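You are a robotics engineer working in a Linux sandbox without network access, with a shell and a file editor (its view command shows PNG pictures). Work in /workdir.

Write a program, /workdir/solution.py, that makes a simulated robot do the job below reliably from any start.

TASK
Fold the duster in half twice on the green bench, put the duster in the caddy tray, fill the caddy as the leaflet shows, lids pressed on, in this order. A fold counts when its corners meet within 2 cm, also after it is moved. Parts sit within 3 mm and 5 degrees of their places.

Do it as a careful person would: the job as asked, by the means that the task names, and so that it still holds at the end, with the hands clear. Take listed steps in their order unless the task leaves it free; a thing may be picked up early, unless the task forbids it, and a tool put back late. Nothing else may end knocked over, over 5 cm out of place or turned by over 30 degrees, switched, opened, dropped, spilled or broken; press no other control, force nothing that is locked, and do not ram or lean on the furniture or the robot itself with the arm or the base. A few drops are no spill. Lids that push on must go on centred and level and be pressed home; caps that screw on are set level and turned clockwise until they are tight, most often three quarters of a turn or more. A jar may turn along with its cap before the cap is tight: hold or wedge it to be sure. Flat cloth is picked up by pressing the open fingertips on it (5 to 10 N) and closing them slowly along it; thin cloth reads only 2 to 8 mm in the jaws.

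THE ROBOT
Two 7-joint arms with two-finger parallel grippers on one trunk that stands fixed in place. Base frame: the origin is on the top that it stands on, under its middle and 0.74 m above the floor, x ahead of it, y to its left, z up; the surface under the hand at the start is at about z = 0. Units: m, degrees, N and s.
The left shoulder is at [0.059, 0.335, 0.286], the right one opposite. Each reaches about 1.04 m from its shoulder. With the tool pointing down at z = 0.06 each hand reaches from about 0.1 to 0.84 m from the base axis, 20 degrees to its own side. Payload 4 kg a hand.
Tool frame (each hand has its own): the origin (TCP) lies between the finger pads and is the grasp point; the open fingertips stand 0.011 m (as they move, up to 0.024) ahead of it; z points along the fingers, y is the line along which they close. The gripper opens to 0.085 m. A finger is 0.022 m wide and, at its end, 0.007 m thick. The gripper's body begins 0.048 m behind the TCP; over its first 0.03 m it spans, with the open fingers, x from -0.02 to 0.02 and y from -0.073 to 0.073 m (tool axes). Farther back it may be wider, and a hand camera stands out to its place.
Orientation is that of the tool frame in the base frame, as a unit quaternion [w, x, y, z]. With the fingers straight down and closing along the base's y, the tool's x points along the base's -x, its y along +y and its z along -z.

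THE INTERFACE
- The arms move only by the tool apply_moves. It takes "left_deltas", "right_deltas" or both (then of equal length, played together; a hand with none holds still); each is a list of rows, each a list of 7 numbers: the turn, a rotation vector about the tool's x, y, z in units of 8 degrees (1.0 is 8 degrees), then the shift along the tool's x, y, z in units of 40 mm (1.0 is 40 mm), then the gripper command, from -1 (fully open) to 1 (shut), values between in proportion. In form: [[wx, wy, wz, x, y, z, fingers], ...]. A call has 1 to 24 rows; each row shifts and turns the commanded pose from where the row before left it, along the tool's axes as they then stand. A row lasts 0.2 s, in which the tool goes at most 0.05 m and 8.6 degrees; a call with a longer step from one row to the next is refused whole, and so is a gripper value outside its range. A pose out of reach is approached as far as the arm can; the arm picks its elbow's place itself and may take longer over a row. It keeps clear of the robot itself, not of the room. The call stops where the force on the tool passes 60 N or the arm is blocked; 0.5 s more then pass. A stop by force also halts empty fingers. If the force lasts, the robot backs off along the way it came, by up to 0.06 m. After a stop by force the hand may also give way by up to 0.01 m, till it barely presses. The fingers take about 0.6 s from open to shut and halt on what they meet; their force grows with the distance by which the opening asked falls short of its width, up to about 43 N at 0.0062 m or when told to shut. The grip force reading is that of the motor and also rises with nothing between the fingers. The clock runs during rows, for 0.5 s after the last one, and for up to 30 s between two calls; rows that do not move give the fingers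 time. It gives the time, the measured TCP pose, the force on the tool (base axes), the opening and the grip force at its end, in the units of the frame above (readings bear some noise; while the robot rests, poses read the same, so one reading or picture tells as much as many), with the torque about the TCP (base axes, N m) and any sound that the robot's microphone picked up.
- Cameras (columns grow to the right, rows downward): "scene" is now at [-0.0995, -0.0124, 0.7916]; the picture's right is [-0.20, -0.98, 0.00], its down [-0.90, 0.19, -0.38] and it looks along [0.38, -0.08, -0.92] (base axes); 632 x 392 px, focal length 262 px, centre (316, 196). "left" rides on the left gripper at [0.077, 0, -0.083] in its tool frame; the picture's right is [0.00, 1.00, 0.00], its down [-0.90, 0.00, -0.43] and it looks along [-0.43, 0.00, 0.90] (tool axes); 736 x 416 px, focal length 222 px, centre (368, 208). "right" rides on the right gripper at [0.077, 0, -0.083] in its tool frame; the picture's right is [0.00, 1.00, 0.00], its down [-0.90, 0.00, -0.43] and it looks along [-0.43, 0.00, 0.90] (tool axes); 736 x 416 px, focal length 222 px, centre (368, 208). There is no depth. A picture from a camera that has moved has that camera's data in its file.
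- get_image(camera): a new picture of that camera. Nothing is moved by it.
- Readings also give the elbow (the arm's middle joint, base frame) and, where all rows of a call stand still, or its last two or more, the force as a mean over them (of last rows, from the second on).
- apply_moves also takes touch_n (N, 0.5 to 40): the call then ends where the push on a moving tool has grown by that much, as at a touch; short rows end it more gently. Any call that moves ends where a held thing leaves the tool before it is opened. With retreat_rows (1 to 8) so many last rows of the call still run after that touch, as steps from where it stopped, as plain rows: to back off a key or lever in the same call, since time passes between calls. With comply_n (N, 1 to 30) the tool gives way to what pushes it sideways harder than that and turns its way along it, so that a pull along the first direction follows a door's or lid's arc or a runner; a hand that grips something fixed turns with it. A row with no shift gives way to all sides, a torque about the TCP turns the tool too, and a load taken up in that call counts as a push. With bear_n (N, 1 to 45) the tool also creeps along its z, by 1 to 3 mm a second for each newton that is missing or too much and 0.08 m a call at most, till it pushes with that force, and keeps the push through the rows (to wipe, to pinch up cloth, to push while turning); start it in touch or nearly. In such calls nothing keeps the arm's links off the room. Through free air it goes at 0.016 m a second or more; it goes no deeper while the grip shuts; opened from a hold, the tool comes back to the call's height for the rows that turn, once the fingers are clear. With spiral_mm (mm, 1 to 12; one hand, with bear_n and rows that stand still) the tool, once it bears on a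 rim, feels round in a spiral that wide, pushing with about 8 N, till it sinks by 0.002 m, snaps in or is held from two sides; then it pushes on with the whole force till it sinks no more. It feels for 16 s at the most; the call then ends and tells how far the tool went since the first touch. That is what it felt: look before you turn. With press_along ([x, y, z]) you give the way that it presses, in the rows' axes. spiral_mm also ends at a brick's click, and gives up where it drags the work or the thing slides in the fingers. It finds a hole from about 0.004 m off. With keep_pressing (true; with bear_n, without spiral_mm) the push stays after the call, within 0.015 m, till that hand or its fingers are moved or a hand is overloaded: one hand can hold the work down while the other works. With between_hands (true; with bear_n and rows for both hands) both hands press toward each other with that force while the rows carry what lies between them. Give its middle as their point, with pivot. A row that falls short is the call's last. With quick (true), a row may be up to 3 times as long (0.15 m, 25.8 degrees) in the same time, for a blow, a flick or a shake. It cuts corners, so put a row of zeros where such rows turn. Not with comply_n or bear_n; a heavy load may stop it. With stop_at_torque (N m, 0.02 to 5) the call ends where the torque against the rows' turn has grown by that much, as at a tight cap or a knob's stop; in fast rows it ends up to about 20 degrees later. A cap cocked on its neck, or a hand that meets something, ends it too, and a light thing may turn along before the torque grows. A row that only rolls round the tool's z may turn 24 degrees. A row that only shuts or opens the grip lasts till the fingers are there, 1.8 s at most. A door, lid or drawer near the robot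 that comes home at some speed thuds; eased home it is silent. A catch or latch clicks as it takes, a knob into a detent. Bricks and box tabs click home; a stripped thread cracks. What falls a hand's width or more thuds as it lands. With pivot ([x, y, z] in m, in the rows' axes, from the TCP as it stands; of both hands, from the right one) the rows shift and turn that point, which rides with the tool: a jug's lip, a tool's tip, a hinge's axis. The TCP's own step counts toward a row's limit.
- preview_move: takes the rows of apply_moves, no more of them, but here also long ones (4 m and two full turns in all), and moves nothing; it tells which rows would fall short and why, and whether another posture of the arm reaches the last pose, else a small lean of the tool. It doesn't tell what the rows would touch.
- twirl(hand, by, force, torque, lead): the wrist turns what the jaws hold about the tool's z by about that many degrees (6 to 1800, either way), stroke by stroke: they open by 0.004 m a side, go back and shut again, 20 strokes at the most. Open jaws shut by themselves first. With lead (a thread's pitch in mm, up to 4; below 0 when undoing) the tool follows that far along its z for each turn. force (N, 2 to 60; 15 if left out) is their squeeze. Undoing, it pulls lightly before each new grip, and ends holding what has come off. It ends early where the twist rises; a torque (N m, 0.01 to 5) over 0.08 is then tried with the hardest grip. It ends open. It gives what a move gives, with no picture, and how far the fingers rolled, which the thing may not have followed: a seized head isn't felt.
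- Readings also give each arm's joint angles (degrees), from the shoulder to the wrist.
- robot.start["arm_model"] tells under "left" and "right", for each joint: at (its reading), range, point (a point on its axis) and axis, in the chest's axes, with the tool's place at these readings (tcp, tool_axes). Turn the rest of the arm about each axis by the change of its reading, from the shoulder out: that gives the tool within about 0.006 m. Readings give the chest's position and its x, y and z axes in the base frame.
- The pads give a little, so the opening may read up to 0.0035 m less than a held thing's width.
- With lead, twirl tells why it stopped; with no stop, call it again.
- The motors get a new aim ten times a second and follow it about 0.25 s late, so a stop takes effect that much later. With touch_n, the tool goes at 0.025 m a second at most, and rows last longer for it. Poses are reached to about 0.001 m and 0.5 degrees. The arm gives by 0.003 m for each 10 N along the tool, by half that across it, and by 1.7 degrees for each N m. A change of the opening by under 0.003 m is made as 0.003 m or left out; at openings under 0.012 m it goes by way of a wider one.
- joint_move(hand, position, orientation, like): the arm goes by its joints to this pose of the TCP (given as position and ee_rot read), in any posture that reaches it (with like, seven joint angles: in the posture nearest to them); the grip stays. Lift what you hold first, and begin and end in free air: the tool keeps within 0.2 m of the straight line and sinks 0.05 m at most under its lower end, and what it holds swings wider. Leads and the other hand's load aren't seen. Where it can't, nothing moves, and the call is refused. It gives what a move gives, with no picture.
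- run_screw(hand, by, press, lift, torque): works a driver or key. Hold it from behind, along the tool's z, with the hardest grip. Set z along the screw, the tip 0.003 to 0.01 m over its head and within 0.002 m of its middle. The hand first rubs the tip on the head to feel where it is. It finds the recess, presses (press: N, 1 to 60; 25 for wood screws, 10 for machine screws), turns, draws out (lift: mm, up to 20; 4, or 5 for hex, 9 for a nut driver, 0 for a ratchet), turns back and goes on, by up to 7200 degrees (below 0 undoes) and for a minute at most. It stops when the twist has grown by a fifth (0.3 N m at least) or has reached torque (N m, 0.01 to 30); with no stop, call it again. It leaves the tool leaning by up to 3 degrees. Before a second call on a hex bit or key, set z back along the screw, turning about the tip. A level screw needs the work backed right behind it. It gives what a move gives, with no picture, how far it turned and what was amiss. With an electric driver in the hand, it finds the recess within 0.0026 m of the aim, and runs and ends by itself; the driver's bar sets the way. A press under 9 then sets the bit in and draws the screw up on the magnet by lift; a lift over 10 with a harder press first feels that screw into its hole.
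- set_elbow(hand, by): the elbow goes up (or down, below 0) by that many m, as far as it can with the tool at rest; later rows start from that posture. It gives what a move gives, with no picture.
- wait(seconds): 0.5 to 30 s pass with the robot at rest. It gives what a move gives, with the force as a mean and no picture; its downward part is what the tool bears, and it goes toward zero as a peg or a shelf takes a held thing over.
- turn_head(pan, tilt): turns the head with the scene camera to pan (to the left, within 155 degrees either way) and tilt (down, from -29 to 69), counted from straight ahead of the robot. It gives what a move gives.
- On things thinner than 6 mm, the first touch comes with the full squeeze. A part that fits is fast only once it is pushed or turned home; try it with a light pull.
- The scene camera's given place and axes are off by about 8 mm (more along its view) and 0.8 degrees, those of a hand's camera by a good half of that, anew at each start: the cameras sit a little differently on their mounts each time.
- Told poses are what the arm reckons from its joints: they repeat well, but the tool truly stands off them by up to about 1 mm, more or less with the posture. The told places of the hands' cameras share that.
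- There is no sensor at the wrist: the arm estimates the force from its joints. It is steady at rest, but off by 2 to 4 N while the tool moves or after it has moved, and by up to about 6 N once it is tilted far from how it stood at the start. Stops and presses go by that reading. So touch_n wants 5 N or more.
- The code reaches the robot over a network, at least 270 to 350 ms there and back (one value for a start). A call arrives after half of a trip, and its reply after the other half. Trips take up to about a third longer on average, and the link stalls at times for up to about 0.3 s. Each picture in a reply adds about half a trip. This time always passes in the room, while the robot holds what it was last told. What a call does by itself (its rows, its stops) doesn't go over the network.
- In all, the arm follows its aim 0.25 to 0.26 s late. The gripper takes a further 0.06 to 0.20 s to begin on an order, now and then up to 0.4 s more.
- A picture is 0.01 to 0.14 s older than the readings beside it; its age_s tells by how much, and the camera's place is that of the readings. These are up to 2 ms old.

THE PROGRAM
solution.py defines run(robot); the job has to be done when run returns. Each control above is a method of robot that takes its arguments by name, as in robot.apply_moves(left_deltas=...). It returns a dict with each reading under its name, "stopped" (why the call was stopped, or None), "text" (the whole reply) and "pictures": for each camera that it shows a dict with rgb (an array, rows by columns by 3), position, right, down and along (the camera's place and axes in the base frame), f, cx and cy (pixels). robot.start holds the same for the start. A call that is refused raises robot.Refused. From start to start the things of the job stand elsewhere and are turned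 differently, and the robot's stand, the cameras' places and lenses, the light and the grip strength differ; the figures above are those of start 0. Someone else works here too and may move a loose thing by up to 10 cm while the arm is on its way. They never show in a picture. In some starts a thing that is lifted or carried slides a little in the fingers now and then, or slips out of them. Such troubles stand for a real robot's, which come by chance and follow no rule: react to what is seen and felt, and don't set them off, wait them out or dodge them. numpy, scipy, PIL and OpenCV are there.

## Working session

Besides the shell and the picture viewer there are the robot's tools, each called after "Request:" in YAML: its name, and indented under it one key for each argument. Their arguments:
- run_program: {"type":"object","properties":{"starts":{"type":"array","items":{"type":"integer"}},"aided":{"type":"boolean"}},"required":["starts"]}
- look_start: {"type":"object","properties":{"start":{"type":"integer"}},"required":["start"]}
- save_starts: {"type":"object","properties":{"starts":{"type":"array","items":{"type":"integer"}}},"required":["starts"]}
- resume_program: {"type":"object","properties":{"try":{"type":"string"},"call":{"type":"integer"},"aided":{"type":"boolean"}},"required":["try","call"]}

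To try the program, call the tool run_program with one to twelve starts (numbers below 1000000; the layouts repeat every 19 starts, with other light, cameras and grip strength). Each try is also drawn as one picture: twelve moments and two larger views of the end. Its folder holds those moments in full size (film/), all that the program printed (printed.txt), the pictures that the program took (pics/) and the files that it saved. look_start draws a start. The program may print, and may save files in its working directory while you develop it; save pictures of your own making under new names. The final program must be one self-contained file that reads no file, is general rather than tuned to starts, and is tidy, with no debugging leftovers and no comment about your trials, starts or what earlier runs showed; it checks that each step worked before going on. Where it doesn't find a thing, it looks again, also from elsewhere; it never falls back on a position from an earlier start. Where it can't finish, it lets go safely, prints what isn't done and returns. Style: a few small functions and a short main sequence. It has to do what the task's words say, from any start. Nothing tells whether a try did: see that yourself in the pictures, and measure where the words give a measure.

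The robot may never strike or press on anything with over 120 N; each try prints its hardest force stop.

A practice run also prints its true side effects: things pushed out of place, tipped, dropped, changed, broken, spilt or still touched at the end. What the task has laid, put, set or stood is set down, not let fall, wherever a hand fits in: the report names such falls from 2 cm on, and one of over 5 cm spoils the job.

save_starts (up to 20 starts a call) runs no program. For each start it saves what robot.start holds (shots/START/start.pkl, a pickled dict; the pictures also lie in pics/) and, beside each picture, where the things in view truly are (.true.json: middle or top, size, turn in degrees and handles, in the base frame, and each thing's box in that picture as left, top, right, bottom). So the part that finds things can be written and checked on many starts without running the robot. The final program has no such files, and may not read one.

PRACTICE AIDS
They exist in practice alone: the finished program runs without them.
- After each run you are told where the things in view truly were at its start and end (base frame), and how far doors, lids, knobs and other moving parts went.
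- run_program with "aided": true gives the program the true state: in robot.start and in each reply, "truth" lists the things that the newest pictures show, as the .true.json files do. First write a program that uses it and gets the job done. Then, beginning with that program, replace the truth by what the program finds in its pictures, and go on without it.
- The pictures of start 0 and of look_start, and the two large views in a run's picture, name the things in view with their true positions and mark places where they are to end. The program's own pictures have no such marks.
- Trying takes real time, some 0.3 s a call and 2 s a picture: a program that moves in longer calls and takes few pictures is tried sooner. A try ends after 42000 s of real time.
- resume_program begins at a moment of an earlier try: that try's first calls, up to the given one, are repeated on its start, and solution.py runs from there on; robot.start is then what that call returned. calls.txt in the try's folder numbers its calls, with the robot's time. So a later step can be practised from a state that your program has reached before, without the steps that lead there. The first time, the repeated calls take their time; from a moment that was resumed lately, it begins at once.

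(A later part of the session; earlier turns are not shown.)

```bash
cd /workdir && python3 - <<'E'
import cv2,glob,numpy as np
def sheet(run,ids,name):
    ims=[]
    for i in ids:
        im=cv2.imread(f'runs/{run}/pics/{i}_right.png'); cv2.putText(im,str(i),(5,25),0,0.8,(0,255,255),2); ims.append(im)
    cv2.imwrite(name,np.vstack([np.hstack(ims[k:k+2]) for k in range(0,len(ims),2)]))
sheet('043_start442',[326,337,340,344,346,348],'v/a.png')
E
sed -n '278,292p' runs/043_start442/calls.txt
```

```text
278 651.3 s apply_moves
279 655.5 s apply_moves
280 655.9 s get_image
281 657.6 s apply_moves
282 661.1 s apply_moves
283 663.4 s apply_moves
284 665.8 s apply_moves
285 668.2 s apply_moves
286 670.4 s apply_moves
287 671.9 s apply_moves
288 678.9 s joint_move
289 681.6 s joint_move
290 682.7 s apply_moves
291 683.1 s get_image
292 685.7 s apply_moves
```

View /workdir/v/a.png

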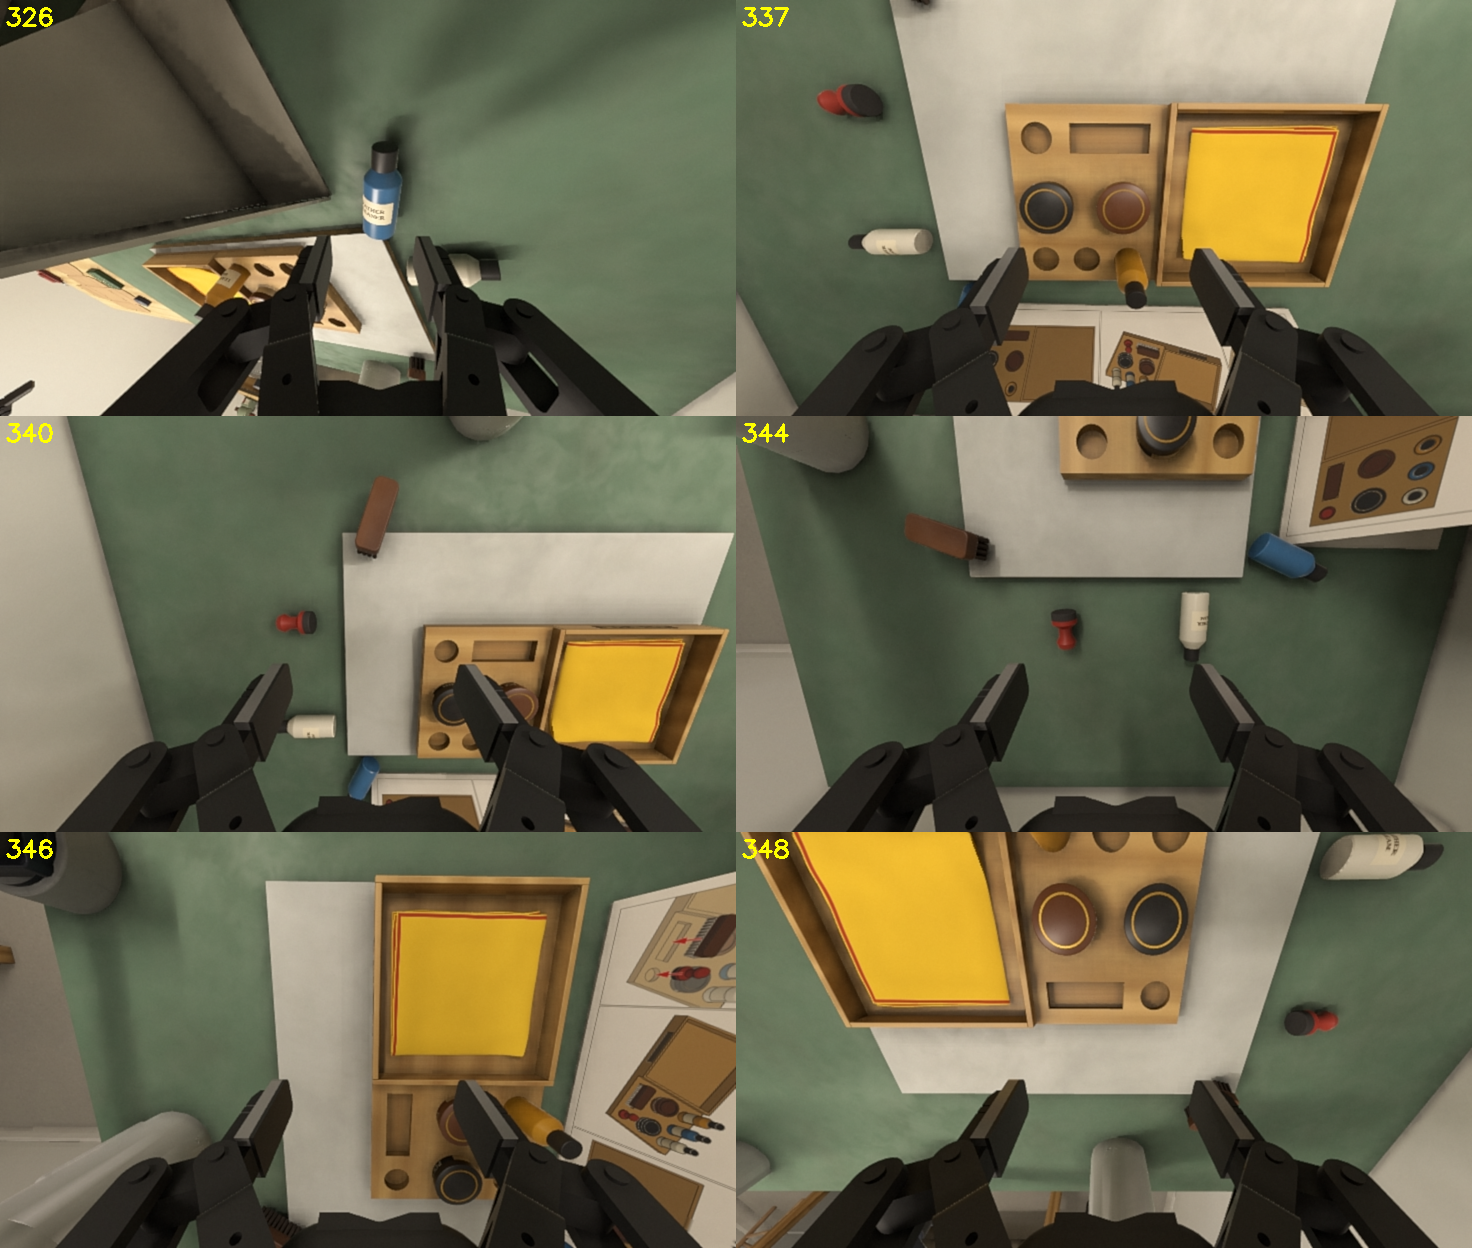

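```bash
cd /workdir && cat src/10_geom.py | sed -n 1,120p; python3 - <<'E'
import json,glob
f=sorted(glob.glob('/workdir/shots/5/pics/*scene*.true.json'))[0]; T=json.load(open(f)); T=T['things'] if isinstance(T,dict) else T
for t in T:
    if 'bottle' in t['name'] or 'leaflet' in t['name']: print(t)
E
ls dev/*.py | tr '\n' ' '; cat dev/exp20.py dev/exp_res.py
```

```text
import itertools
from contextlib import suppress
from copy import copy
from dataclasses import dataclass, replace
from functools import cached_property

import cv2
import numpy as np
from numpy.linalg import inv
from scipy import ndimage, optimize
from scipy.spatial.transform import Rotation, Slerp

X, Y, Z = np.eye(3)
HANDS = ("left", "right")


class Trouble(Exception):
    """A step did not work out."""


class Slipped(Trouble):
    """What the fingers held has left them."""


class NoRoom(Trouble):
    """A step cannot be made in this way; nothing has been touched."""


# ---------------------------------------------------------------- geometry

def norm(v):
    return np.linalg.norm(v, axis=-1)


def unit(v):
    v = np.asarray(v, float)
    return v / np.maximum(norm(v), 1e-12)[..., None]


def turn(axis, degrees):
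    return Rotation.from_rotvec(unit(axis) * np.radians(degrees)).as_matrix()


def pose(position, rotation=np.eye(3)):
    frame = np.eye(4)
    frame[:3, :3], frame[:3, 3] = rotation, position
    return frame


def shifted(frame, by):
    moved = frame.copy()
    moved[..., :3, 3] += by
    return moved


def raised(frame, height):
    return shifted(frame, Z * max(height - frame[2, 3], 0))


def spun(degrees, axis=Z):
    return pose((0, 0, 0), turn(axis, degrees))


def about(point, motion):
    return pose(point) @ motion @ pose(-point)


def apply(frame, points):
    return np.asarray(points) @ np.swapaxes(frame[..., :3, :3], -1, -2) + (
        frame[..., None, :3, 3] if frame.ndim > 2 else frame[:3, 3])


def turned_by(frame):
    return np.degrees(np.arccos(np.clip((np.trace(frame[..., :3, :3], axis1=-2, axis2=-1) - 1) / 2, -1, 1)))


def angle_between(a, b):
    return np.degrees(np.arccos(np.clip(np.sum(unit(a) * unit(b), -1), -1, 1)))


def heading(degrees):
    return turn(Z, degrees) @ X


def bearing(v):
    return np.degrees(np.arctan2(v[1], v[0]))


def level(point, height=0.0):
    return np.array([point[0], point[1], height])


def downward(yaw=0.0, lean=0.0, roll=0.0):
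    """Tool axes with the fingers down. The camera looks towards `yaw`; `lean` tips the fingers that way too."""
    return Rotation.from_euler("ZXY", [yaw, roll, -lean], degrees=True).as_matrix() * [-1, 1, -1]


def spaced(frames, speed, spin, ease=True):
    """Cut a path of poses per hand into rows of 0.2 s that all hands play together."""
    legs = [np.maximum(norm(np.diff(f[:, :3, 3], axis=0)) / speed, np.degrees(Rotation.from_matrix(
        np.swapaxes(f[:-1, :3, :3], 1, 2) @ f[1:, :3, :3]).magnitude()) / spin) for f in frames]
    times = np.r_[0, np.cumsum(np.max(legs, axis=0) + 1e-5)]
    count = int(np.ceil(times[-1] / 0.2 * (4 / 3 if ease else 1)))
    middle = np.arange(count) + 0.5
    pace = np.minimum(1, np.minimum(middle, count - middle) * 4 / count) if ease else np.ones(count)
    when = np.minimum(np.r_[0, np.cumsum(pace)] / pace.sum() * times[-1], times[-1])
    paths = []
    for f in frames:
        path = np.tile(np.eye(4), (count + 1, 1, 1))
        path[:, :3, :3] = Slerp(times, Rotation.from_matrix(f[:, :3, :3]))(when).as_matrix()
        path[:, :3, 3] = np.transpose([np.interp(when, times, f[:, k, 3]) for k in range(3)])
        paths.append(path)
    return paths


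def rough_rows(*paths):
    """Paths cut finely enough to plan with."""
    return spaced([np.array([p[0], *p]) for p in paths], 0.15, 50, ease=False)


{'name': 'small oil bottle', 'centre': [0.269, -0.388, 0.053], 'size': [0.03, 0.03, 0.082], 'yaw': 101.0, 'tilt': 0, 'foot_top_z': [0.012, 0.094], 'box': [370, 138, 383, 158]}
{'name': 'small cleaner bottle', 'centre': [0.571, -0.509, 0.015], 'size': [0.03, 0.03, 0.082], 'yaw': -112.0, 'tilt': 90, 'foot_top_z': [-0.006, 0.035], 'box': [364, 73, 373, 93]}
{'name': 'small cream bottle', 'centre': [0.47, -0.549, 0.015], 'size': [0.03, 0.03, 0.082], 'yaw': -179.0, 'tilt': 90, 'foot_top_z': [-0.007, 0.036], 'box': [378, 93, 396, 105]}
{'name': 'caddy leaflet', 'centre': [0.666, -0.244, 0.133], 'size': [0.42, 0.193, 0.265], 'yaw': -91.0, 'tilt': 0, 'foot_top_z': [0.0, 0.265], 'box': [217, 0, 355, 120]}
dev/base0.py dev/cached.py dev/cloth_notes.py dev/crops.py dev/devlib.py dev/dups.py dev/ed.py dev/exp1.py dev/exp10.py dev/exp11.py dev/exp12.py dev/exp13.py dev/exp14.py dev/exp15.py dev/exp16.py dev/exp17.py dev/exp18.py dev/exp19.py dev/exp2.py dev/exp20.py dev/exp3.py dev/exp4.py dev/exp5.py dev/exp6.py dev/exp7.py dev/exp8.py dev/exp9.py dev/exp_base.py dev/exp_res.py dev/fallback_043.py dev/g.py dev/kin0.py dev/m.py dev/mont.py dev/notes.py dev/off.py dev/old_60_v1.py dev/old_80_v10.py dev/old_80_v2.py dev/old_80_v4.py dev/old_80_v8.py dev/old_80_v9.py dev/old_85_flip.py dev/old_85_sled.py dev/old_85_v10.py dev/old_85_v2.py dev/old_85_v3.py dev/old_85_v4.py dev/old_85_v5.py dev/old_85_v6.py dev/old_85_v7.py dev/old_85_v8.py dev/old_85_v9.py dev/rec.py dev/replay.py dev/seq.py dev/t_193.py dev/t_any.py dev/t_at.py dev/t_cache.py dev/t_cal.py dev/t_close.py dev/t_col.py dev/t_cor.py dev/t_cz.py dev/t_drag.py dev/t_dry.py dev/t_ear.py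 dev/t_exp10.py dev/t_exp2.py dev/t_exp3.py dev/t_exp5.py dev/t_f1.py dev/t_f2.py dev/t_f3.py dev/t_f4.py dev/t_f5.py dev/t_f6.py dev/t_f7.py dev/t_f8.py dev/t_f9.py dev/t_film.py dev/t_flat.py dev/t_frames.py dev/t_grip.py dev/t_held.py dev/t_hem2.py dev/t_hemc.py dev/t_lay.py dev/t_lay2.py dev/t_layout.py dev/t_lean.py dev/t_light.py dev/t_next.py dev/t_pairs.py dev/t_par.py dev/t_parts.py dev/t_pinch.py dev/t_plan.py dev/t_plan2.py dev/t_pleat.py dev/t_press.py dev/t_rand.py dev/t_rel.py dev/t_replan.py dev/t_rims.py dev/t_runs.py dev/t_shape.py dev/t_slide.py dev/t_startup.py dev/t_tips.py dev/t_top.py dev/t_track.py dev/t_up.py dev/t_views.py dev/t_why2.py dev/t_why3.py dev/t_zoom.py dev/tidy.py dev/truth_tab.py dev/views.py dev/why.py EX={'n':0}
_overview=overview
def overview(*a,**k):
    EX['n']+=1
    if EX['n']>30: raise SystemExit
    return _overview(*a,**k)
_run=run
def run(robot):
    import resource
    with suppress(SystemExit): _run(robot)
    log('RSS',resource.getrusage(resource.RUSAGE_SELF).ru_maxrss//1000)
import os,re,glob
def resumed(robot,src):
    """rig for a resumed try"""
    st0=pickle.load(open(f'/workdir/runs/{src}/calls.pkl','rb'))[2]; robot.start.update(arm_model=st0['arm_model'])
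    rig=Rig(Spy(robot)); rig.robot.get_image(camera='scene')
    c=level(true_things(rig,'care caddy')[0]['centre']); L=true_things(rig,'caddy leaflet')[0]['centre'][1]-c[1]; rig.room=Room(pose(c),pose(c),(L-.225,L+.225))
    text=open(f'/workdir/runs/{src}/log.txt').read()
    for h in HANDS:
        v=np.array(eval(re.search(r'calibrate '+h+r' (\[.*?\])',text)[1]))/1000
        shot=rig.robot.get_image(camera=h)['pictures'][h]
        rig.mount[h]=pose(apply(rig.tool(h),CAMERA)-shot['position']),nudge(v[3:])
    rig.robot.get_image(camera='left')
    return rig,level(true_things(rig,'duster')[0]['centre'])
def guarded(f):
    def run(robot):
        try: f(robot)
        except Exception:
            import traceback; log('CRASH',traceback.format_exc())
    return run
```

```bash
cd /workdir && cat dev/ed.py && python3 - <<'E'
import sys; sys.path.insert(0,'dev')
from ed import *
sub('60_plan','''REACHES_IN = (0.011, 0), (0.007, 0), (0.004, 0), (0.002, 0.005)    # how far the pads go past a hold, and aside of it
''','''# Ways to come at a hold: the tool's axes in the part's frame, and how far the pads go past the hold and aside of it.
CROSSWISE = [(downward(0, lean), depth, aside * np.sign(lean * (90 - pitch)))
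             for pitch in (0, 15, 22, *range(30, 155, 15))
             for depth, aside in ((0.011, 0), (0.007, 0), (0.004, 0), (0.002, 0.005)) for lean in {pitch, -pitch}]
ENDWISE = [(downward(90, 0, roll), depth, aside) for roll in (-90, 90) for depth in (0.007, 0.003) for aside in (0, -0.006, 0.006)]
''')
swap('60_plan',picks_of='''def picks_of(rig, part):
    """Ways to take a part where it lies: cost, move and the grip's turn about the part's axis, the cheapest first."""
    picks = []
    for rank, (height, width, spins) in enumerate(part.holds):
        for axes, depth, aside in ENDWISE if np.isclose(width, part.height) else CROSSWISE:
            grip = pose(Z * height - axes @ (aside, 0, fingertip(width) - depth), axes)
            grips = np.array([spun(spin) @ grip for spin in spins])
            if (part.frame @ grips)[:, 2, 2].min() < -0.4:
                costs = 2 * rank + 0.008 / depth + fitness(rig, Move(part, grip, width), part.frame @ grips)
                picks += [(costs[i], Move(part, grips[i], width), spins[i]) for i in np.argsort(costs)[:4] if costs[i] < np.inf]
    return sorted(picks, key=lambda pick: pick[0])
''')
sub('55_parts','(0.074, 0.018, ALL_ROUND)])','(0.074, 0.018, ALL_ROUND), (0.041, 0.082, ALL_ROUND)])')
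sub('55_parts','(0.009, 0.03, ALL_ROUND)], 97)','(0.009, 0.03, ALL_ROUND), (0.023, 0.046, ALL_ROUND)], 97)')
sub('70_fill','move.grip = shifted(grip, -grip[:3, 1] * (grip[:3, 1] @ grip[:3, 3]))','move.grip = shifted(grip, grip[:3, 1] * (grip[:3, 1] @ (move.grip - grip)[:3, 3]))')
E
cat > dev/t_hard.py <<'E'
# planning for bottles that lie against things
import sys,time; sys.path.insert(0,'/workdir/dev')
from t_plan import *
def lying(rig,p,xy,yaw):
    return rested(rig,p,np.array([[*xy,0.]]),Rotation.from_euler('ZY',[[yaw,p.lying]],degrees=True))[0]
def cases(c,L):
    lf=L['centre'][0]-c[0]-.0965; ly=L['centre'][1]-c[1]
    for f in (0,180):
        yield 'wall',(.36,-.37),90+f
        yield 'wall15',(.353,-.42),75+f
        yield 'wallcorner',(.36,-.52),90+f
        yield 'rwall',(.1,-.568),0+f
        yield 'rwall2',(-.15,-.568),0+f
        yield 'caddyR',(0,-.195),0+f
        yield 'caddyN',(-.113,-.1),90+f
        yield 'trayN',(-.113,.08),90+f
        yield 'boardR',(0,-.298),0+f
        yield 'boardN',(-.225,-.05),90+f
        yield 'groove',(.126,-.1),90+f
        yield 'leafside',(.2,ly-.226),0+f
        yield '442',(.16,ly-.227),-24+f
        yield 'deck',(-.06,-.1),90+f
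if __name__=='__main__':
  s=int(sys.argv[1]); f,rig,c=setup(s); f.verbose=False; L=[t for t in truth(s) if t['name']=='caddy leaflet'][0]; print(c,L['centre'],L['yaw'])
  for q in rig.parts[:5]: q.frame=rig.room.caddy@q.home
  for q in rig.parts[6:]: q.frame=None
  p=rig.parts[5]
  for name,xy,yaw in cases(c,L):
    if sys.argv[2:] and name not in sys.argv[2:]: continue
    p.frame=lying(rig,p,c[:2]+xy,yaw); t=time.time(); n=len(picks_of(rig,p))
    try: m,way=plan_move(rig,p); pick=p.frame@m.grip; r=f'w{m.width} pitch {angle_between(pick[:3,2],-Z):.0f} -> tilt {angle_between(m.goal[:3,2],Z):.0f} at {(m.goal[:2,3]-c[:2]).round(2)}'
    except Trouble as e: r='FAIL'
    print(name,yaw,n,r,f'{time.time()-t:.0f}s',flush=True)
E
timeout 550 python3 dev/t_hard.py 5
```

```text
def sub(p,*pairs):
    p=p if '/' in p else [f for f in __import__('glob').glob('/workdir/src/*.py') if p in f][0]
    s=open(p).read()
    for a,b in zip(pairs[::2],pairs[1::2]):
        assert s.count(a)==1,(p,a,s.count(a)); s=s.replace(a,b)
    open(p,'w').write(s)
def swap(p,**new):
    import re
    p=[f for f in __import__('glob').glob('/workdir/src/*.py') if p in f][0]; s=open(p).read()
    for name,text in new.items():
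        m=re.search(r'^def '+name+r'\(.*?(?=^def |^class |^# ---|^@|\Z)',s,re.S|re.M); s=s[:m.start()]+(text.strip('\n')+'\n\n\n' if text else '')+s[m.end():]
    open(p,'w').write(s.rstrip('\n')+'\n')
[ 0.415 -0.207  0.   ] [0.666, -0.244, 0.133] -91.0
wall 90 4 w0.082 pitch 30 -> tilt 90 at [ 0.18 -0.46] 8s
wall15 75 2 w0.082 pitch 30 -> tilt 90 at [ 0.16 -0.48] 7s
wallcorner 90 0 FAIL 5s
rwall 0 4 w0.082 pitch 30 -> tilt 90 at [ 0.02 -0.5 ] 7s
rwall2 0 3 w0.082 pitch 30 -> tilt 90 at [-0.24 -0.5 ] 7s
caddyR 0 48 w0.082 pitch 0 -> tilt 90 at [-0.08 -0.34] 8s
caddyN 90 16 w0.082 pitch 15 -> tilt 90 at [-0.12 -0.38] 8s
trayN 90 24 w0.082 pitch 0 -> tilt 90 at [-0.12  0.2 ] 8s
boardR 0 88 w0.03 pitch 15 -> tilt 90 at [-0.08 -0.34] 8s
boardN 90 11 w0.082 pitch 30 -> tilt 90 at [-0.16 -0.38] 9s
groove 90 1 w0.082 pitch 0 -> tilt 90 at [ 0.12 -0.38] 8s
leafside 0 0 FAIL 5s
442 -24 7 w0.082 pitch 30 -> tilt 90 at [ 0.08 -0.32] 8s
deck 90 338 w0.03 pitch 45 -> tilt 0 at [-0.06 -0.34] 6s
wall 270 4 w0.082 pitch 30 -> tilt 90 at [ 0.22 -0.32] 9s
wall15 255 6 w0.018 pitch 30 -> tilt 90 at [ 0.22 -0.38] 10s
wallcorner 270 0 FAIL 5s
rwall 180 4 w0.082 pitch 30 -> tilt 90 at [ 0.18 -0.5 ] 7s
rwall2 180 3 w0.082 pitch 30 -> tilt 90 at [-0.06 -0.5 ] 8s
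caddyR 180 48 w0.082 pitch 0 -> tilt 90 at [ 0.08 -0.34] 8s
caddyN 270 16 w0.082 pitch 15 -> tilt 90 at [-0.12 -0.3 ] 8s
trayN 270 24 w0.082 pitch 0 -> tilt 90 at [-0.12  0.28] 8s
boardR 180 88 w0.03 pitch 15 -> tilt 90 at [ 0.08 -0.34] 8s
boardN 270 11 w0.082 pitch 30 -> tilt 90 at [-0.18  0.28] 8s
groove 270 1 w0.082 pitch 0 -> tilt 90 at [ 0.12 -0.3 ] 8s
leafside 180 0 FAIL 5s
442 156 7 w0.082 pitch 30 -> tilt 90 at [ 0.22 -0.36] 7s
deck 270 337 w0.03 pitch 45 -> tilt 0 at [-0.06 -0.34] 6s
```

```bash
cd /workdir && cat src/40_see.py | sed -n 1,117p; cat dev/replay.py | head -50; cat dev/devlib.py | head -70; ls runs/043_start447/pics/*_right.png | tail -42 | sed 's/.*\///;s/_right.png//' | tr '\n' ' '
```

```text
# ---------------------------------------------------------------- pictures

# Shades as seen against the grey board: log brightness, log red/green, log green/blue, then the spread of each.
SHADES = [("green", (-0.60, -0.16, 0.14), (0.35, 0.05, 0.045)),
          ("grey", (0.05, 0.00, 0.00), (0.28, 0.02, 0.02)),
          ("cream", (-0.08, 0.035, 0.08), (0.30, 0.02, 0.03)),
          ("wood", (-0.18, 0.21, 0.39), (0.28, 0.04, 0.07)), ("shadow", (-0.85, 0.26, 0.45), (0.30, 0.04, 0.07)),
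          ("amber", (-0.62, 0.31, 0.90), (0.28, 0.04, 0.20)), ("amber", (-0.55, 0.27, 0.60), (0.28, 0.04, 0.10)),
          ("yellow", (-0.15, 0.20, 1.00), (0.35, 0.05, 0.25)),
          ("blue", (-0.66, -0.38, -0.30), (0.30, 0.13, 0.08)),
          ("red", (-0.80, 0.82, 0.12), (0.30, 0.16, 0.08)),
          ("brown", (-0.90, 0.34, 0.25), (0.32, 0.07, 0.07)), ("brown", (-0.45, 0.24, 0.10), (0.22, 0.06, 0.05)),
          ("brown", (-0.02, 0.11, 0.02), (0.20, 0.035, 0.025)),
          ("black", (-1.25, 0.03, 0.02), (0.35, 0.035, 0.045)), ("black", (-1.90, 0.13, 0.13), (0.45, 0.06, 0.07)),
          ("black", (-0.55, 0.015, -0.025), (0.25, 0.02, 0.02))]
METAL, WOOD, GOLD = "grey or cream", "wood or shadow", "yellow or amber or wood or shadow or cream"
COLOURS = [*dict.fromkeys(name for name, _, _ in SHADES), METAL, WOOD, GOLD, "amber or cream", "blue or cream", "cream or cream"]


@dataclass
class Picture:
    """One camera picture, white-balanced, with the camera's place."""
    rgb: np.ndarray
    camera: np.ndarray
    focal: float
    centre: np.ndarray
    free: np.ndarray    # pixels that the robot's own hands do not cover

    def project(self, points):
        local = (np.asarray(points) - self.camera[:3, 3]) @ self.camera[:3, :3]
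        return local[..., :2] / np.maximum(local[..., 2:], 1e-3) * self.focal + self.centre

    def rays(self, pixels):
        flat = (np.asarray(pixels) - self.centre) / self.focal
        return unit(np.concatenate([flat, np.ones_like(flat[..., :1])], axis=-1) @ self.camera[:3, :3].T)

    def on_level(self, pixels, height):
        rays = self.rays(pixels)
        return self.camera[:3, 3] + rays * (height - self.camera[2, 3]) / np.minimum(rays[..., 2:], -1e-3)

    def cells(self, pixels):
        """Row and column indices; what falls outside lands on the border, which is never free."""
        return tuple((pixels[..., 1 - k] + 0.5).clip(0, self.free.shape[k] - 1).astype(int) for k in (0, 1))

    @cached_property
    def chances(self):
        """How likely each pixel is to have each of the colours."""
        tones = np.log(cv2.GaussianBlur(self.rgb, (0, 0), 0.7) + 0.04) @ np.float32([[1 / 3, 1, 0], [1 / 3, -1, 1], [1 / 3, 0, -1]])
        likely = [(1 + np.square(tones - np.float32(mean)) @ np.float32(spread) ** -2 / 8) ** -6 for _, mean, spread in SHADES]
        total = sum(likely) + 1e-4
        return np.array([np.float16(sum(odds for odds, shade in zip(likely, SHADES) if shade[0] in colour) / total) for colour in COLOURS])

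    def chance(self, colour):
        return np.float32(self.chances[COLOURS.index(colour)])


def sample(image, pixels):
    """Image values at pixel places of any shape; 0 outside the image."""
    pixels = np.asarray(pixels, np.float32)
    flat = pixels.reshape(-1, 2)
    padded = np.r_[flat, np.zeros((512 - len(flat) % 512, 2), np.float32)].reshape(-1, 512, 2)
    values = cv2.remap(image.astype(np.float32, copy=False), padded, None, cv2.INTER_LINEAR)
    return values.reshape(-1, *image.shape[2:])[:len(flat)].reshape(*pixels.shape[:-1], *image.shape[2:])


def blobs(mask, smallest=1):
    """Connected parts of a mask, largest first."""
    count, labels, stats, _ = cv2.connectedComponentsWithStats(mask.astype(np.uint8))
    areas = stats[:, cv2.CC_STAT_AREA]
    return [labels == i for i in sorted(range(1, count), key=lambda i: -areas[i]) if areas[i] >= smallest]


def grown(mask, by):
    disc = cv2.getStructuringElement(cv2.MORPH_ELLIPSE, (2 * abs(by) + 1,) * 2)
    return (cv2.dilate if by > 0 else cv2.erode)(mask.astype(np.uint8), disc) > 0


def white_of(rgb):
    """What the grey board would look like, judged by the green bench."""
    smooth = cv2.blur(rgb, (5, 5)).reshape(-1, 3) + 1
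    green = smooth[(smooth[:, 1] / np.sqrt(smooth[:, 0] * smooth[:, 2]) > 1.12) & (smooth[:, 1] > 0.97 * smooth[:, 0])]
    if len(green) < 3000:
        raise Trouble("the green bench is not in view")
    return np.float32(np.median(green / green[:, 1:2], axis=0) * np.percentile(green[:, 1], 65) / (0.53, 0.63, 0.545))


def hand_hulls(opening):
    """Corner points of the convex pieces of a gripper, in its tool frame."""
    half, tip = opening / 2, fingertip(opening)
    pad = [(x, y, z) for x in (-0.012, 0.012) for y, z in
           ((half - 0.001, tip + 0.001), (half + 0.009, tip + 0.001), (half - 0.001, tip - 0.04), (half + 0.016, tip - 0.04))]
    link = [(x, y, z) for x in (-0.02, 0.02) for y, z in
            ((half + 0.001, tip - 0.04), (half + 0.03, tip - 0.044), (half / 2 + 0.052, -0.07), (0.005, -0.07))]
    palm = list(itertools.product((-0.02, 0.038), (-0.036, 0.036), (-0.085, -0.058)))
    return [np.array(piece) * [1, side, 1] for piece in (pad, link, palm) for side in (1, -1)]


def picture_of(rig, camera, shot):
    rgb = shot["rgb"].astype(np.float32)
    if camera not in rig.white:
        rig.white[camera] = white_of(rgb)
    axes = Rotation.from_matrix(np.transpose([shot["right"], shot["down"], shot["along"]])).as_matrix()
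    before, after = rig.mount.get(camera, (np.eye(4), np.eye(4)))
    picture = Picture(rgb / rig.white[camera], before @ pose(shot["position"], axes) @ after, shot["f"],
                      np.array([shot["cx"], shot["cy"]]) - 0.5, np.pad(np.ones(np.subtract(rgb.shape[:2], 4), np.uint8), 2))
    for hand in HANDS:
        for piece in hand_hulls(rig.width(hand)):
            corners = apply(rig.tool(hand), piece)
            if hand == camera or ((corners - picture.camera[:3, 3]) @ axes[:, 2]).min() > 0.01:
                cv2.fillConvexPoly(picture.free, cv2.convexHull(picture.project(corners).clip(-9000, 9000).astype(np.int32)), 0)
    return picture


def look(rig, camera):
    return picture_of(rig, camera, rig.robot.get_image(camera=camera)["pictures"][camera])


# replay.py RUNDIR... : play a run's own solution.py against its recorded replies; dumps in-hand and after-put looks
import sys,os,glob,pickle,types,cv2,numpy as np,tempfile; sys.path.insert(0,'/workdir/dev')
from rec import calls
class Done(BaseException): pass
class Replay:
    class Refused(Exception): pass
    def __init__(s,run):
        s.c=calls(run); s.start=dict(s.c[0][2],pictures={}); s.k=0; f=sorted(f for f in glob.glob(run+'/pics/*.png') if '/000_' not in f); s.files=iter(f[len(f)-sum(c[0]=='get_image' for c in s.c):])
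    def __getattr__(s,n):
        def f(**kw):
            s.k+=1
            if s.k>=len(s.c) or s.c[s.k][0]!=n: print('diverged' if s.k<len(s.c) else 'end',s.k,file=sys.stderr); raise Done
            d=dict(s.c[s.k][2]); d['pictures']={c:dict(m,rgb=cv2.imread(next(s.files))[:,:,::-1]) for c,m in d['cams'].items()} if n=='get_image' else {}
            return d
        return f
for run in map(os.path.abspath,sys.argv[1:]):
    os.chdir(tempfile.mkdtemp()); m=types.ModuleType('sol'); sys.modules['sol']=m; ns=m.__dict__; exec(open(run+'/solution.py').read(),ns); out=[]; last={}
    look,cg,la=ns['look'],ns['check_grip'],ns['look_at']
    def look2(rig,c): last['p']=look(rig,c); return last['p']
    def pack(rig,part,**k):
        p=last['p']; t=ns['truth_of'](rig,part,part.middle(part.frame))
        out.append(dict(k,name=part.name,n=rig.robot.n,tool=rig.tool('right'),truth=t,caddy=rig.room.caddy,pic=(p.rgb.astype(np.float16),p.camera,p.focal,p.centre,p.free)))
    def cg2(rig,move):
        g=move.grip.copy()
        try: cg(rig,move)
        finally: pack(rig,move.part,kind='held',grip=g,home=move.homeward)
    def la2(rig,part,spreads):
        f=part.frame.copy()
        try: la(rig,part,spreads)
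        finally: pack(rig,part,kind='put' if spreads[3]==.05 else 'pre',frame=f)
    ns.update(look=look2,check_grip=cg2,look_at=la2,print=lambda *a,**k:None)
    try: ns['run'](Replay(run))
    except Done: pass
    pickle.dump(out,open('/workdir/dev/dumps/'+os.path.basename(run)+'.pkl','wb')); print(run,len(out),flush=True)
import pickle, time, sys
_T0=time.time()
_LOG=open('log.txt','w') if __name__!='__main__' else sys.stdout
def log(*a):
    print(f'[{time.time()-_T0:5.0f}]',*[np.round(x,4).tolist() if isinstance(x,(np.ndarray,np.floating,float)) else x for x in a],file=_LOG,flush=True)
class Spy:
    def __init__(s,robot):
        s._r=robot; s.start=robot.start; s.Refused=robot.Refused; s.n=0; s.truth=robot.start.get('truth'); s.f=open('calls.pkl','wb'); s.t=0
        pickle.dump(('start',{},{k:v for k,v in robot.start.items() if k!='pictures'}),s.f)
    def __getattr__(s,n):
        def f(**kw):
            s.n+=1
            r=getattr(s._r,n)(**kw)
            s.t=r.get('time_s',s.t)
            if 'truth' in r and r['pictures']: s.truth=r['truth']
            d={k:v for k,v in r.items() if k!='pictures'}; d['cams']={c:{k:v for k,v in p.items() if k!='rgb'} for c,p in r['pictures'].items()}
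            pickle.dump((n,kw,d),s.f); s.f.flush()
            if r.get('stopped') and 'as much' not in r['stopped']: log('  call',s.n,r['stopped'])
            for k,v in r.items():
                if 'sound' in k or 'heard' in k or 'out of reach' in k: log('  call',s.n,k,v)
            return r
        return f
def true_things(rig,name):
    T=rig.robot.truth; T=T['things'] if isinstance(T,dict) else T
    return [t for t in T if t['name']==name]
def true_duster(rig,cam='scene',tag=''):
    rig.robot.get_image(camera=cam); t=true_things(rig,'duster')
    if t:
        C=np.array(t[0]['own_corners']); log(tag,'call',rig.robot.n,'t',rig.robot.t,'duster',t[0]['own_corners'],t[0]['lies_open'],t[0]['top_z']); return C
def info(rig,h,tag=''):
    L=rig.state; log(tag,h,'call',rig.robot.n,'t',L['time_s'],'p',L[h+'_position'],'F',L[h+'_wrist_force'],'w',L[h+'_grip_width'],'g',L[h+'_gripper_force'],'J',L[h+'_joint angles'])
335 343 350 356 364 367 372 379 383 393 397 399 401 403 407 409 411 414 416 420 433 436 438 440 442 449 451 453 455 457 462 474 477 479 482 487 493 496 498 500 502 509 
```

```bash
cd /workdir && python3 - <<'E'
import sys; sys.path.insert(0,'dev')
from ed import *
sub('70_fill','''CLOSE = (10,''','''FURTHER = [(-0.06, 0.22, 0.17, 0, 0), (-0.06, 0.26, 0.17, -90, -15), (0.2, -0.42, 0.17, 0, 15), (0.2, -0.42, 0.17, -90, -10)]
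CLOSE = (10,''')
swap('70_fill',survey='''def survey(rig, parts, pictures=None):
    """Find these parts anew. If the first is not close by, look further afield too."""
    rig.jaws({HAND: FULL_OPEN})
    pictures = list(pictures or [view(rig, HAND, place) for place in SURVEY[HAND]])
    track_caddy(rig, pictures, 0.005, (12, 9, 6, 4, 3, 2, 2))
    find_parts(rig, parts, pictures)
    if parts[0].frame is None or min(norm(level(p.camera[:3, 3] - parts[0].frame[:3, 3])) for p in pictures) > 0.24:
        log('  FURTHER', rig.robot.n, parts[0].frame is None)
        for place in FURTHER:
            with suppress(NoRoom):
                pictures.append(view(rig, HAND, place))
        find_parts(rig, parts, pictures)
    for part in parts:
        if part.frame is not None and not part.seated(rig.room.caddy) and (rest := settled(rig, part, part.frame)) is not None:
            part.frame = rest
    log('  survey', rig.robot.n, [p.name for p in parts if p.frame is None])
    pnote(rig, parts[0])
''')
sub('55_parts','''            part.frame = frame
    return found
''','''            part.frame = frame
''')
sub('55_parts','np.arange(0.06, 0.76, 0.007)','np.arange(0.06, 0.8, 0.007)')
s=open('dev/tidy.py').read(); print(s)
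E
cat >> dev/notes.py <<'E'
def pnote(rig,part):
    if not rig.robot.truth: return
    if part.frame is None: return log('  est none',part.name)
    m=part.middle(part.frame); T=truth_of(rig,part,m)
    log('  est',part.name,mm(m-rig.room.board[:3,3]),'tilt',round(angle_between(part.frame[:3,2],Z)),'dir',round(bearing(part.frame[:3,2])),*(['true-est',mm(T['centre']-m),T['tilt'],T['yaw']] if T else []))
E
cat > dev/exp21.py <<'E'
# recovery practice: parts are planted in hard places, or let go on the way
HARD=[((.356,-.37),90),((.35,-.42),75),((.1,-.563),0),((-.15,-.563),0),((0,-.197),0),((-.115,-.1),90),((-.115,.08),90),((-.227,-.05),90),((.356,-.3),90),((.0,.3),40)]
G={'drop':0}
_play=Rig.play
def _play2(self,rows,**k):
    if G['drop'] and G.get('held') and not k:
        r=np.array(rows[HAND],float); n=min(G['drop'],len(r)-1); r=r[:n+2]; r[n:,6]-=.5; G['drop']=0; G['held']=0; self.opening[HAND]=(1-r[-1,6])/2*FULL_OPEN if r[-1,6]>-1 else FULL_OPEN; r[:,6]=r[:,6].clip(-1,1)
        with suppress(Slipped): _play(self,{HAND:r})
        raise Slipped('practice drop')
    return _play(self,rows,**k)
Rig.play=_play2
_take=take
def take(rig,move):
    G['held']=0; _take(rig,move); G['held']=1
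    if G['left']>0: G['left']-=1; G['drop']=int(G['rng'].integers(4,22))
def plant(rig,part,xy,yaw):
    part.frame=part.frame@spun(bearing(part.frame[2,:2])); picks=[p for p in picks_of(rig,part) if p[1].width>.08]; c=rig.room.board[:3,3]; out=[]
    for cost,move,_ in picks[:24]:
        goals=np.array([rested(rig,part,np.array([[*(c[:2]+xy),0.]]),Rotation.from_euler('ZYZ',[[yaw+f,90,s]],degrees=True))[0] for f in (0,180) for s in range(0,360,15)])
        k=fitness(rig,move,goals@move.grip); out+=[(cost+k[i],replace(move,goal=goals[i])) for i in np.argsort(k)[:2] if k[i]<np.inf]
    for _,move in sorted(out,key=lambda o:o[0])[:20]:
        if (path:=playable(rig,move)) and (way:=rig.way(HAND,path,[part])):
            log('PLANT',part.name,xy,yaw,rig.robot.n); rig.jaws({HAND:move.opening}); rig.go(HAND,way); _take(rig,move); rig.glide({HAND:carry_path(rig,move,rig.tool(HAND))},.12); put(rig,move); return True
    log('no plant',xy)
def run(robot):
    robot=Spy(robot); rig=Rig(robot)
    try:
        look_round(rig); stand_aside(rig); G['rng']=rng=np.random.default_rng(int(abs(robot.start['pictures']['scene']['rgb'].sum())%100000)); G['left']=0
        rig.parts=rig.parts[4:]+rig.parts[:4]
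        for part in rig.parts[:5]:
            G['left']=0; G['held']=0
            if 'bottle' in part.name and part.frame is not None and abs(part.frame[2,2])<.1:
                for i in rng.permutation(len(HARD))[:3]:
                    try:
                        if plant(rig,part,*HARD[i]): part.frame=None; break
                    except Trouble as e: log('TROUBLE plant',e); part.frame=None; let_go(rig,HAND); break
            else: G['left']=2 if 'bottle' in part.name else 1
            try: fit_part(rig,part); log('FITTED',part.name,robot.n,round(robot.t))
            except Trouble as e: log('END',e)
        rig.parts=rig.parts[:5]; xnote(rig)
    except Exception:
        import traceback; log('CRASH',traceback.format_exc())
E
cat > dev/t_fur.py <<'E'
import sys; sys.path.insert(0,'/workdir/dev')
from t_plan import *
for s in (0,2,4,9):
    f,rig,c=setup(s); t=f.t; o=[]
    for v in FURTHER:
        try: rig.travel('right',pose(c+v[:3],downward(*v[3:]))); o.append(round(f.t-t))
        except Trouble as e: o.append('no')
    print(s,o)
E
sed -i 's/xnote/xnote|pnote/' dev/tidy.py; grep -n note dev/tidy.py; python3 dev/t_fur.py | cut -c1-200; bash dev/build.sh dev/notes.py dev/exp21.py
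```

```text
import glob,re
out=[]
for f in sorted(glob.glob('/workdir/src/*.py')):
    for l in open(f).read().splitlines():
        if re.match(r'\s*(log|note|cnote|vnote|xnote)\(',l) or l.endswith('#dev'): continue
        out.append(l)
s='\n'.join(out)+'\n'
s=re.sub(r'\n{4,}','\n\n\n',s); s=re.sub(r'\n+(# -{20,})',r'\n\n\n\1',s)
open('/tmp/tidy.py','w').write(s); compile(s,'solution.py','exec'); open('/workdir/solution.py','w').write(s); print(len(s.split('\n')),'lines')

5:        if re.match(r'\s*(log|note|cnote|vnote|xnote|pnote)\(',l) or l.endswith('#dev'): continue
0 [8, 12, 23, 37]
2 [8, 12, 25, 38]
4 [8, 12, 26, 45]
9 [8, 13, 24, 37]
DUPLICATES ['Rig', 'take', 'run']
```

```bash
cd /workdir && tail -3 solution.py | cut -c1-120 && python3 -c "import ast; ast.parse(open('solution.py').read())"
```

```text
        rig.parts=rig.parts[:5]; xnote(rig)
    except Exception:
        import traceback; log('CRASH',traceback.format_exc())
```

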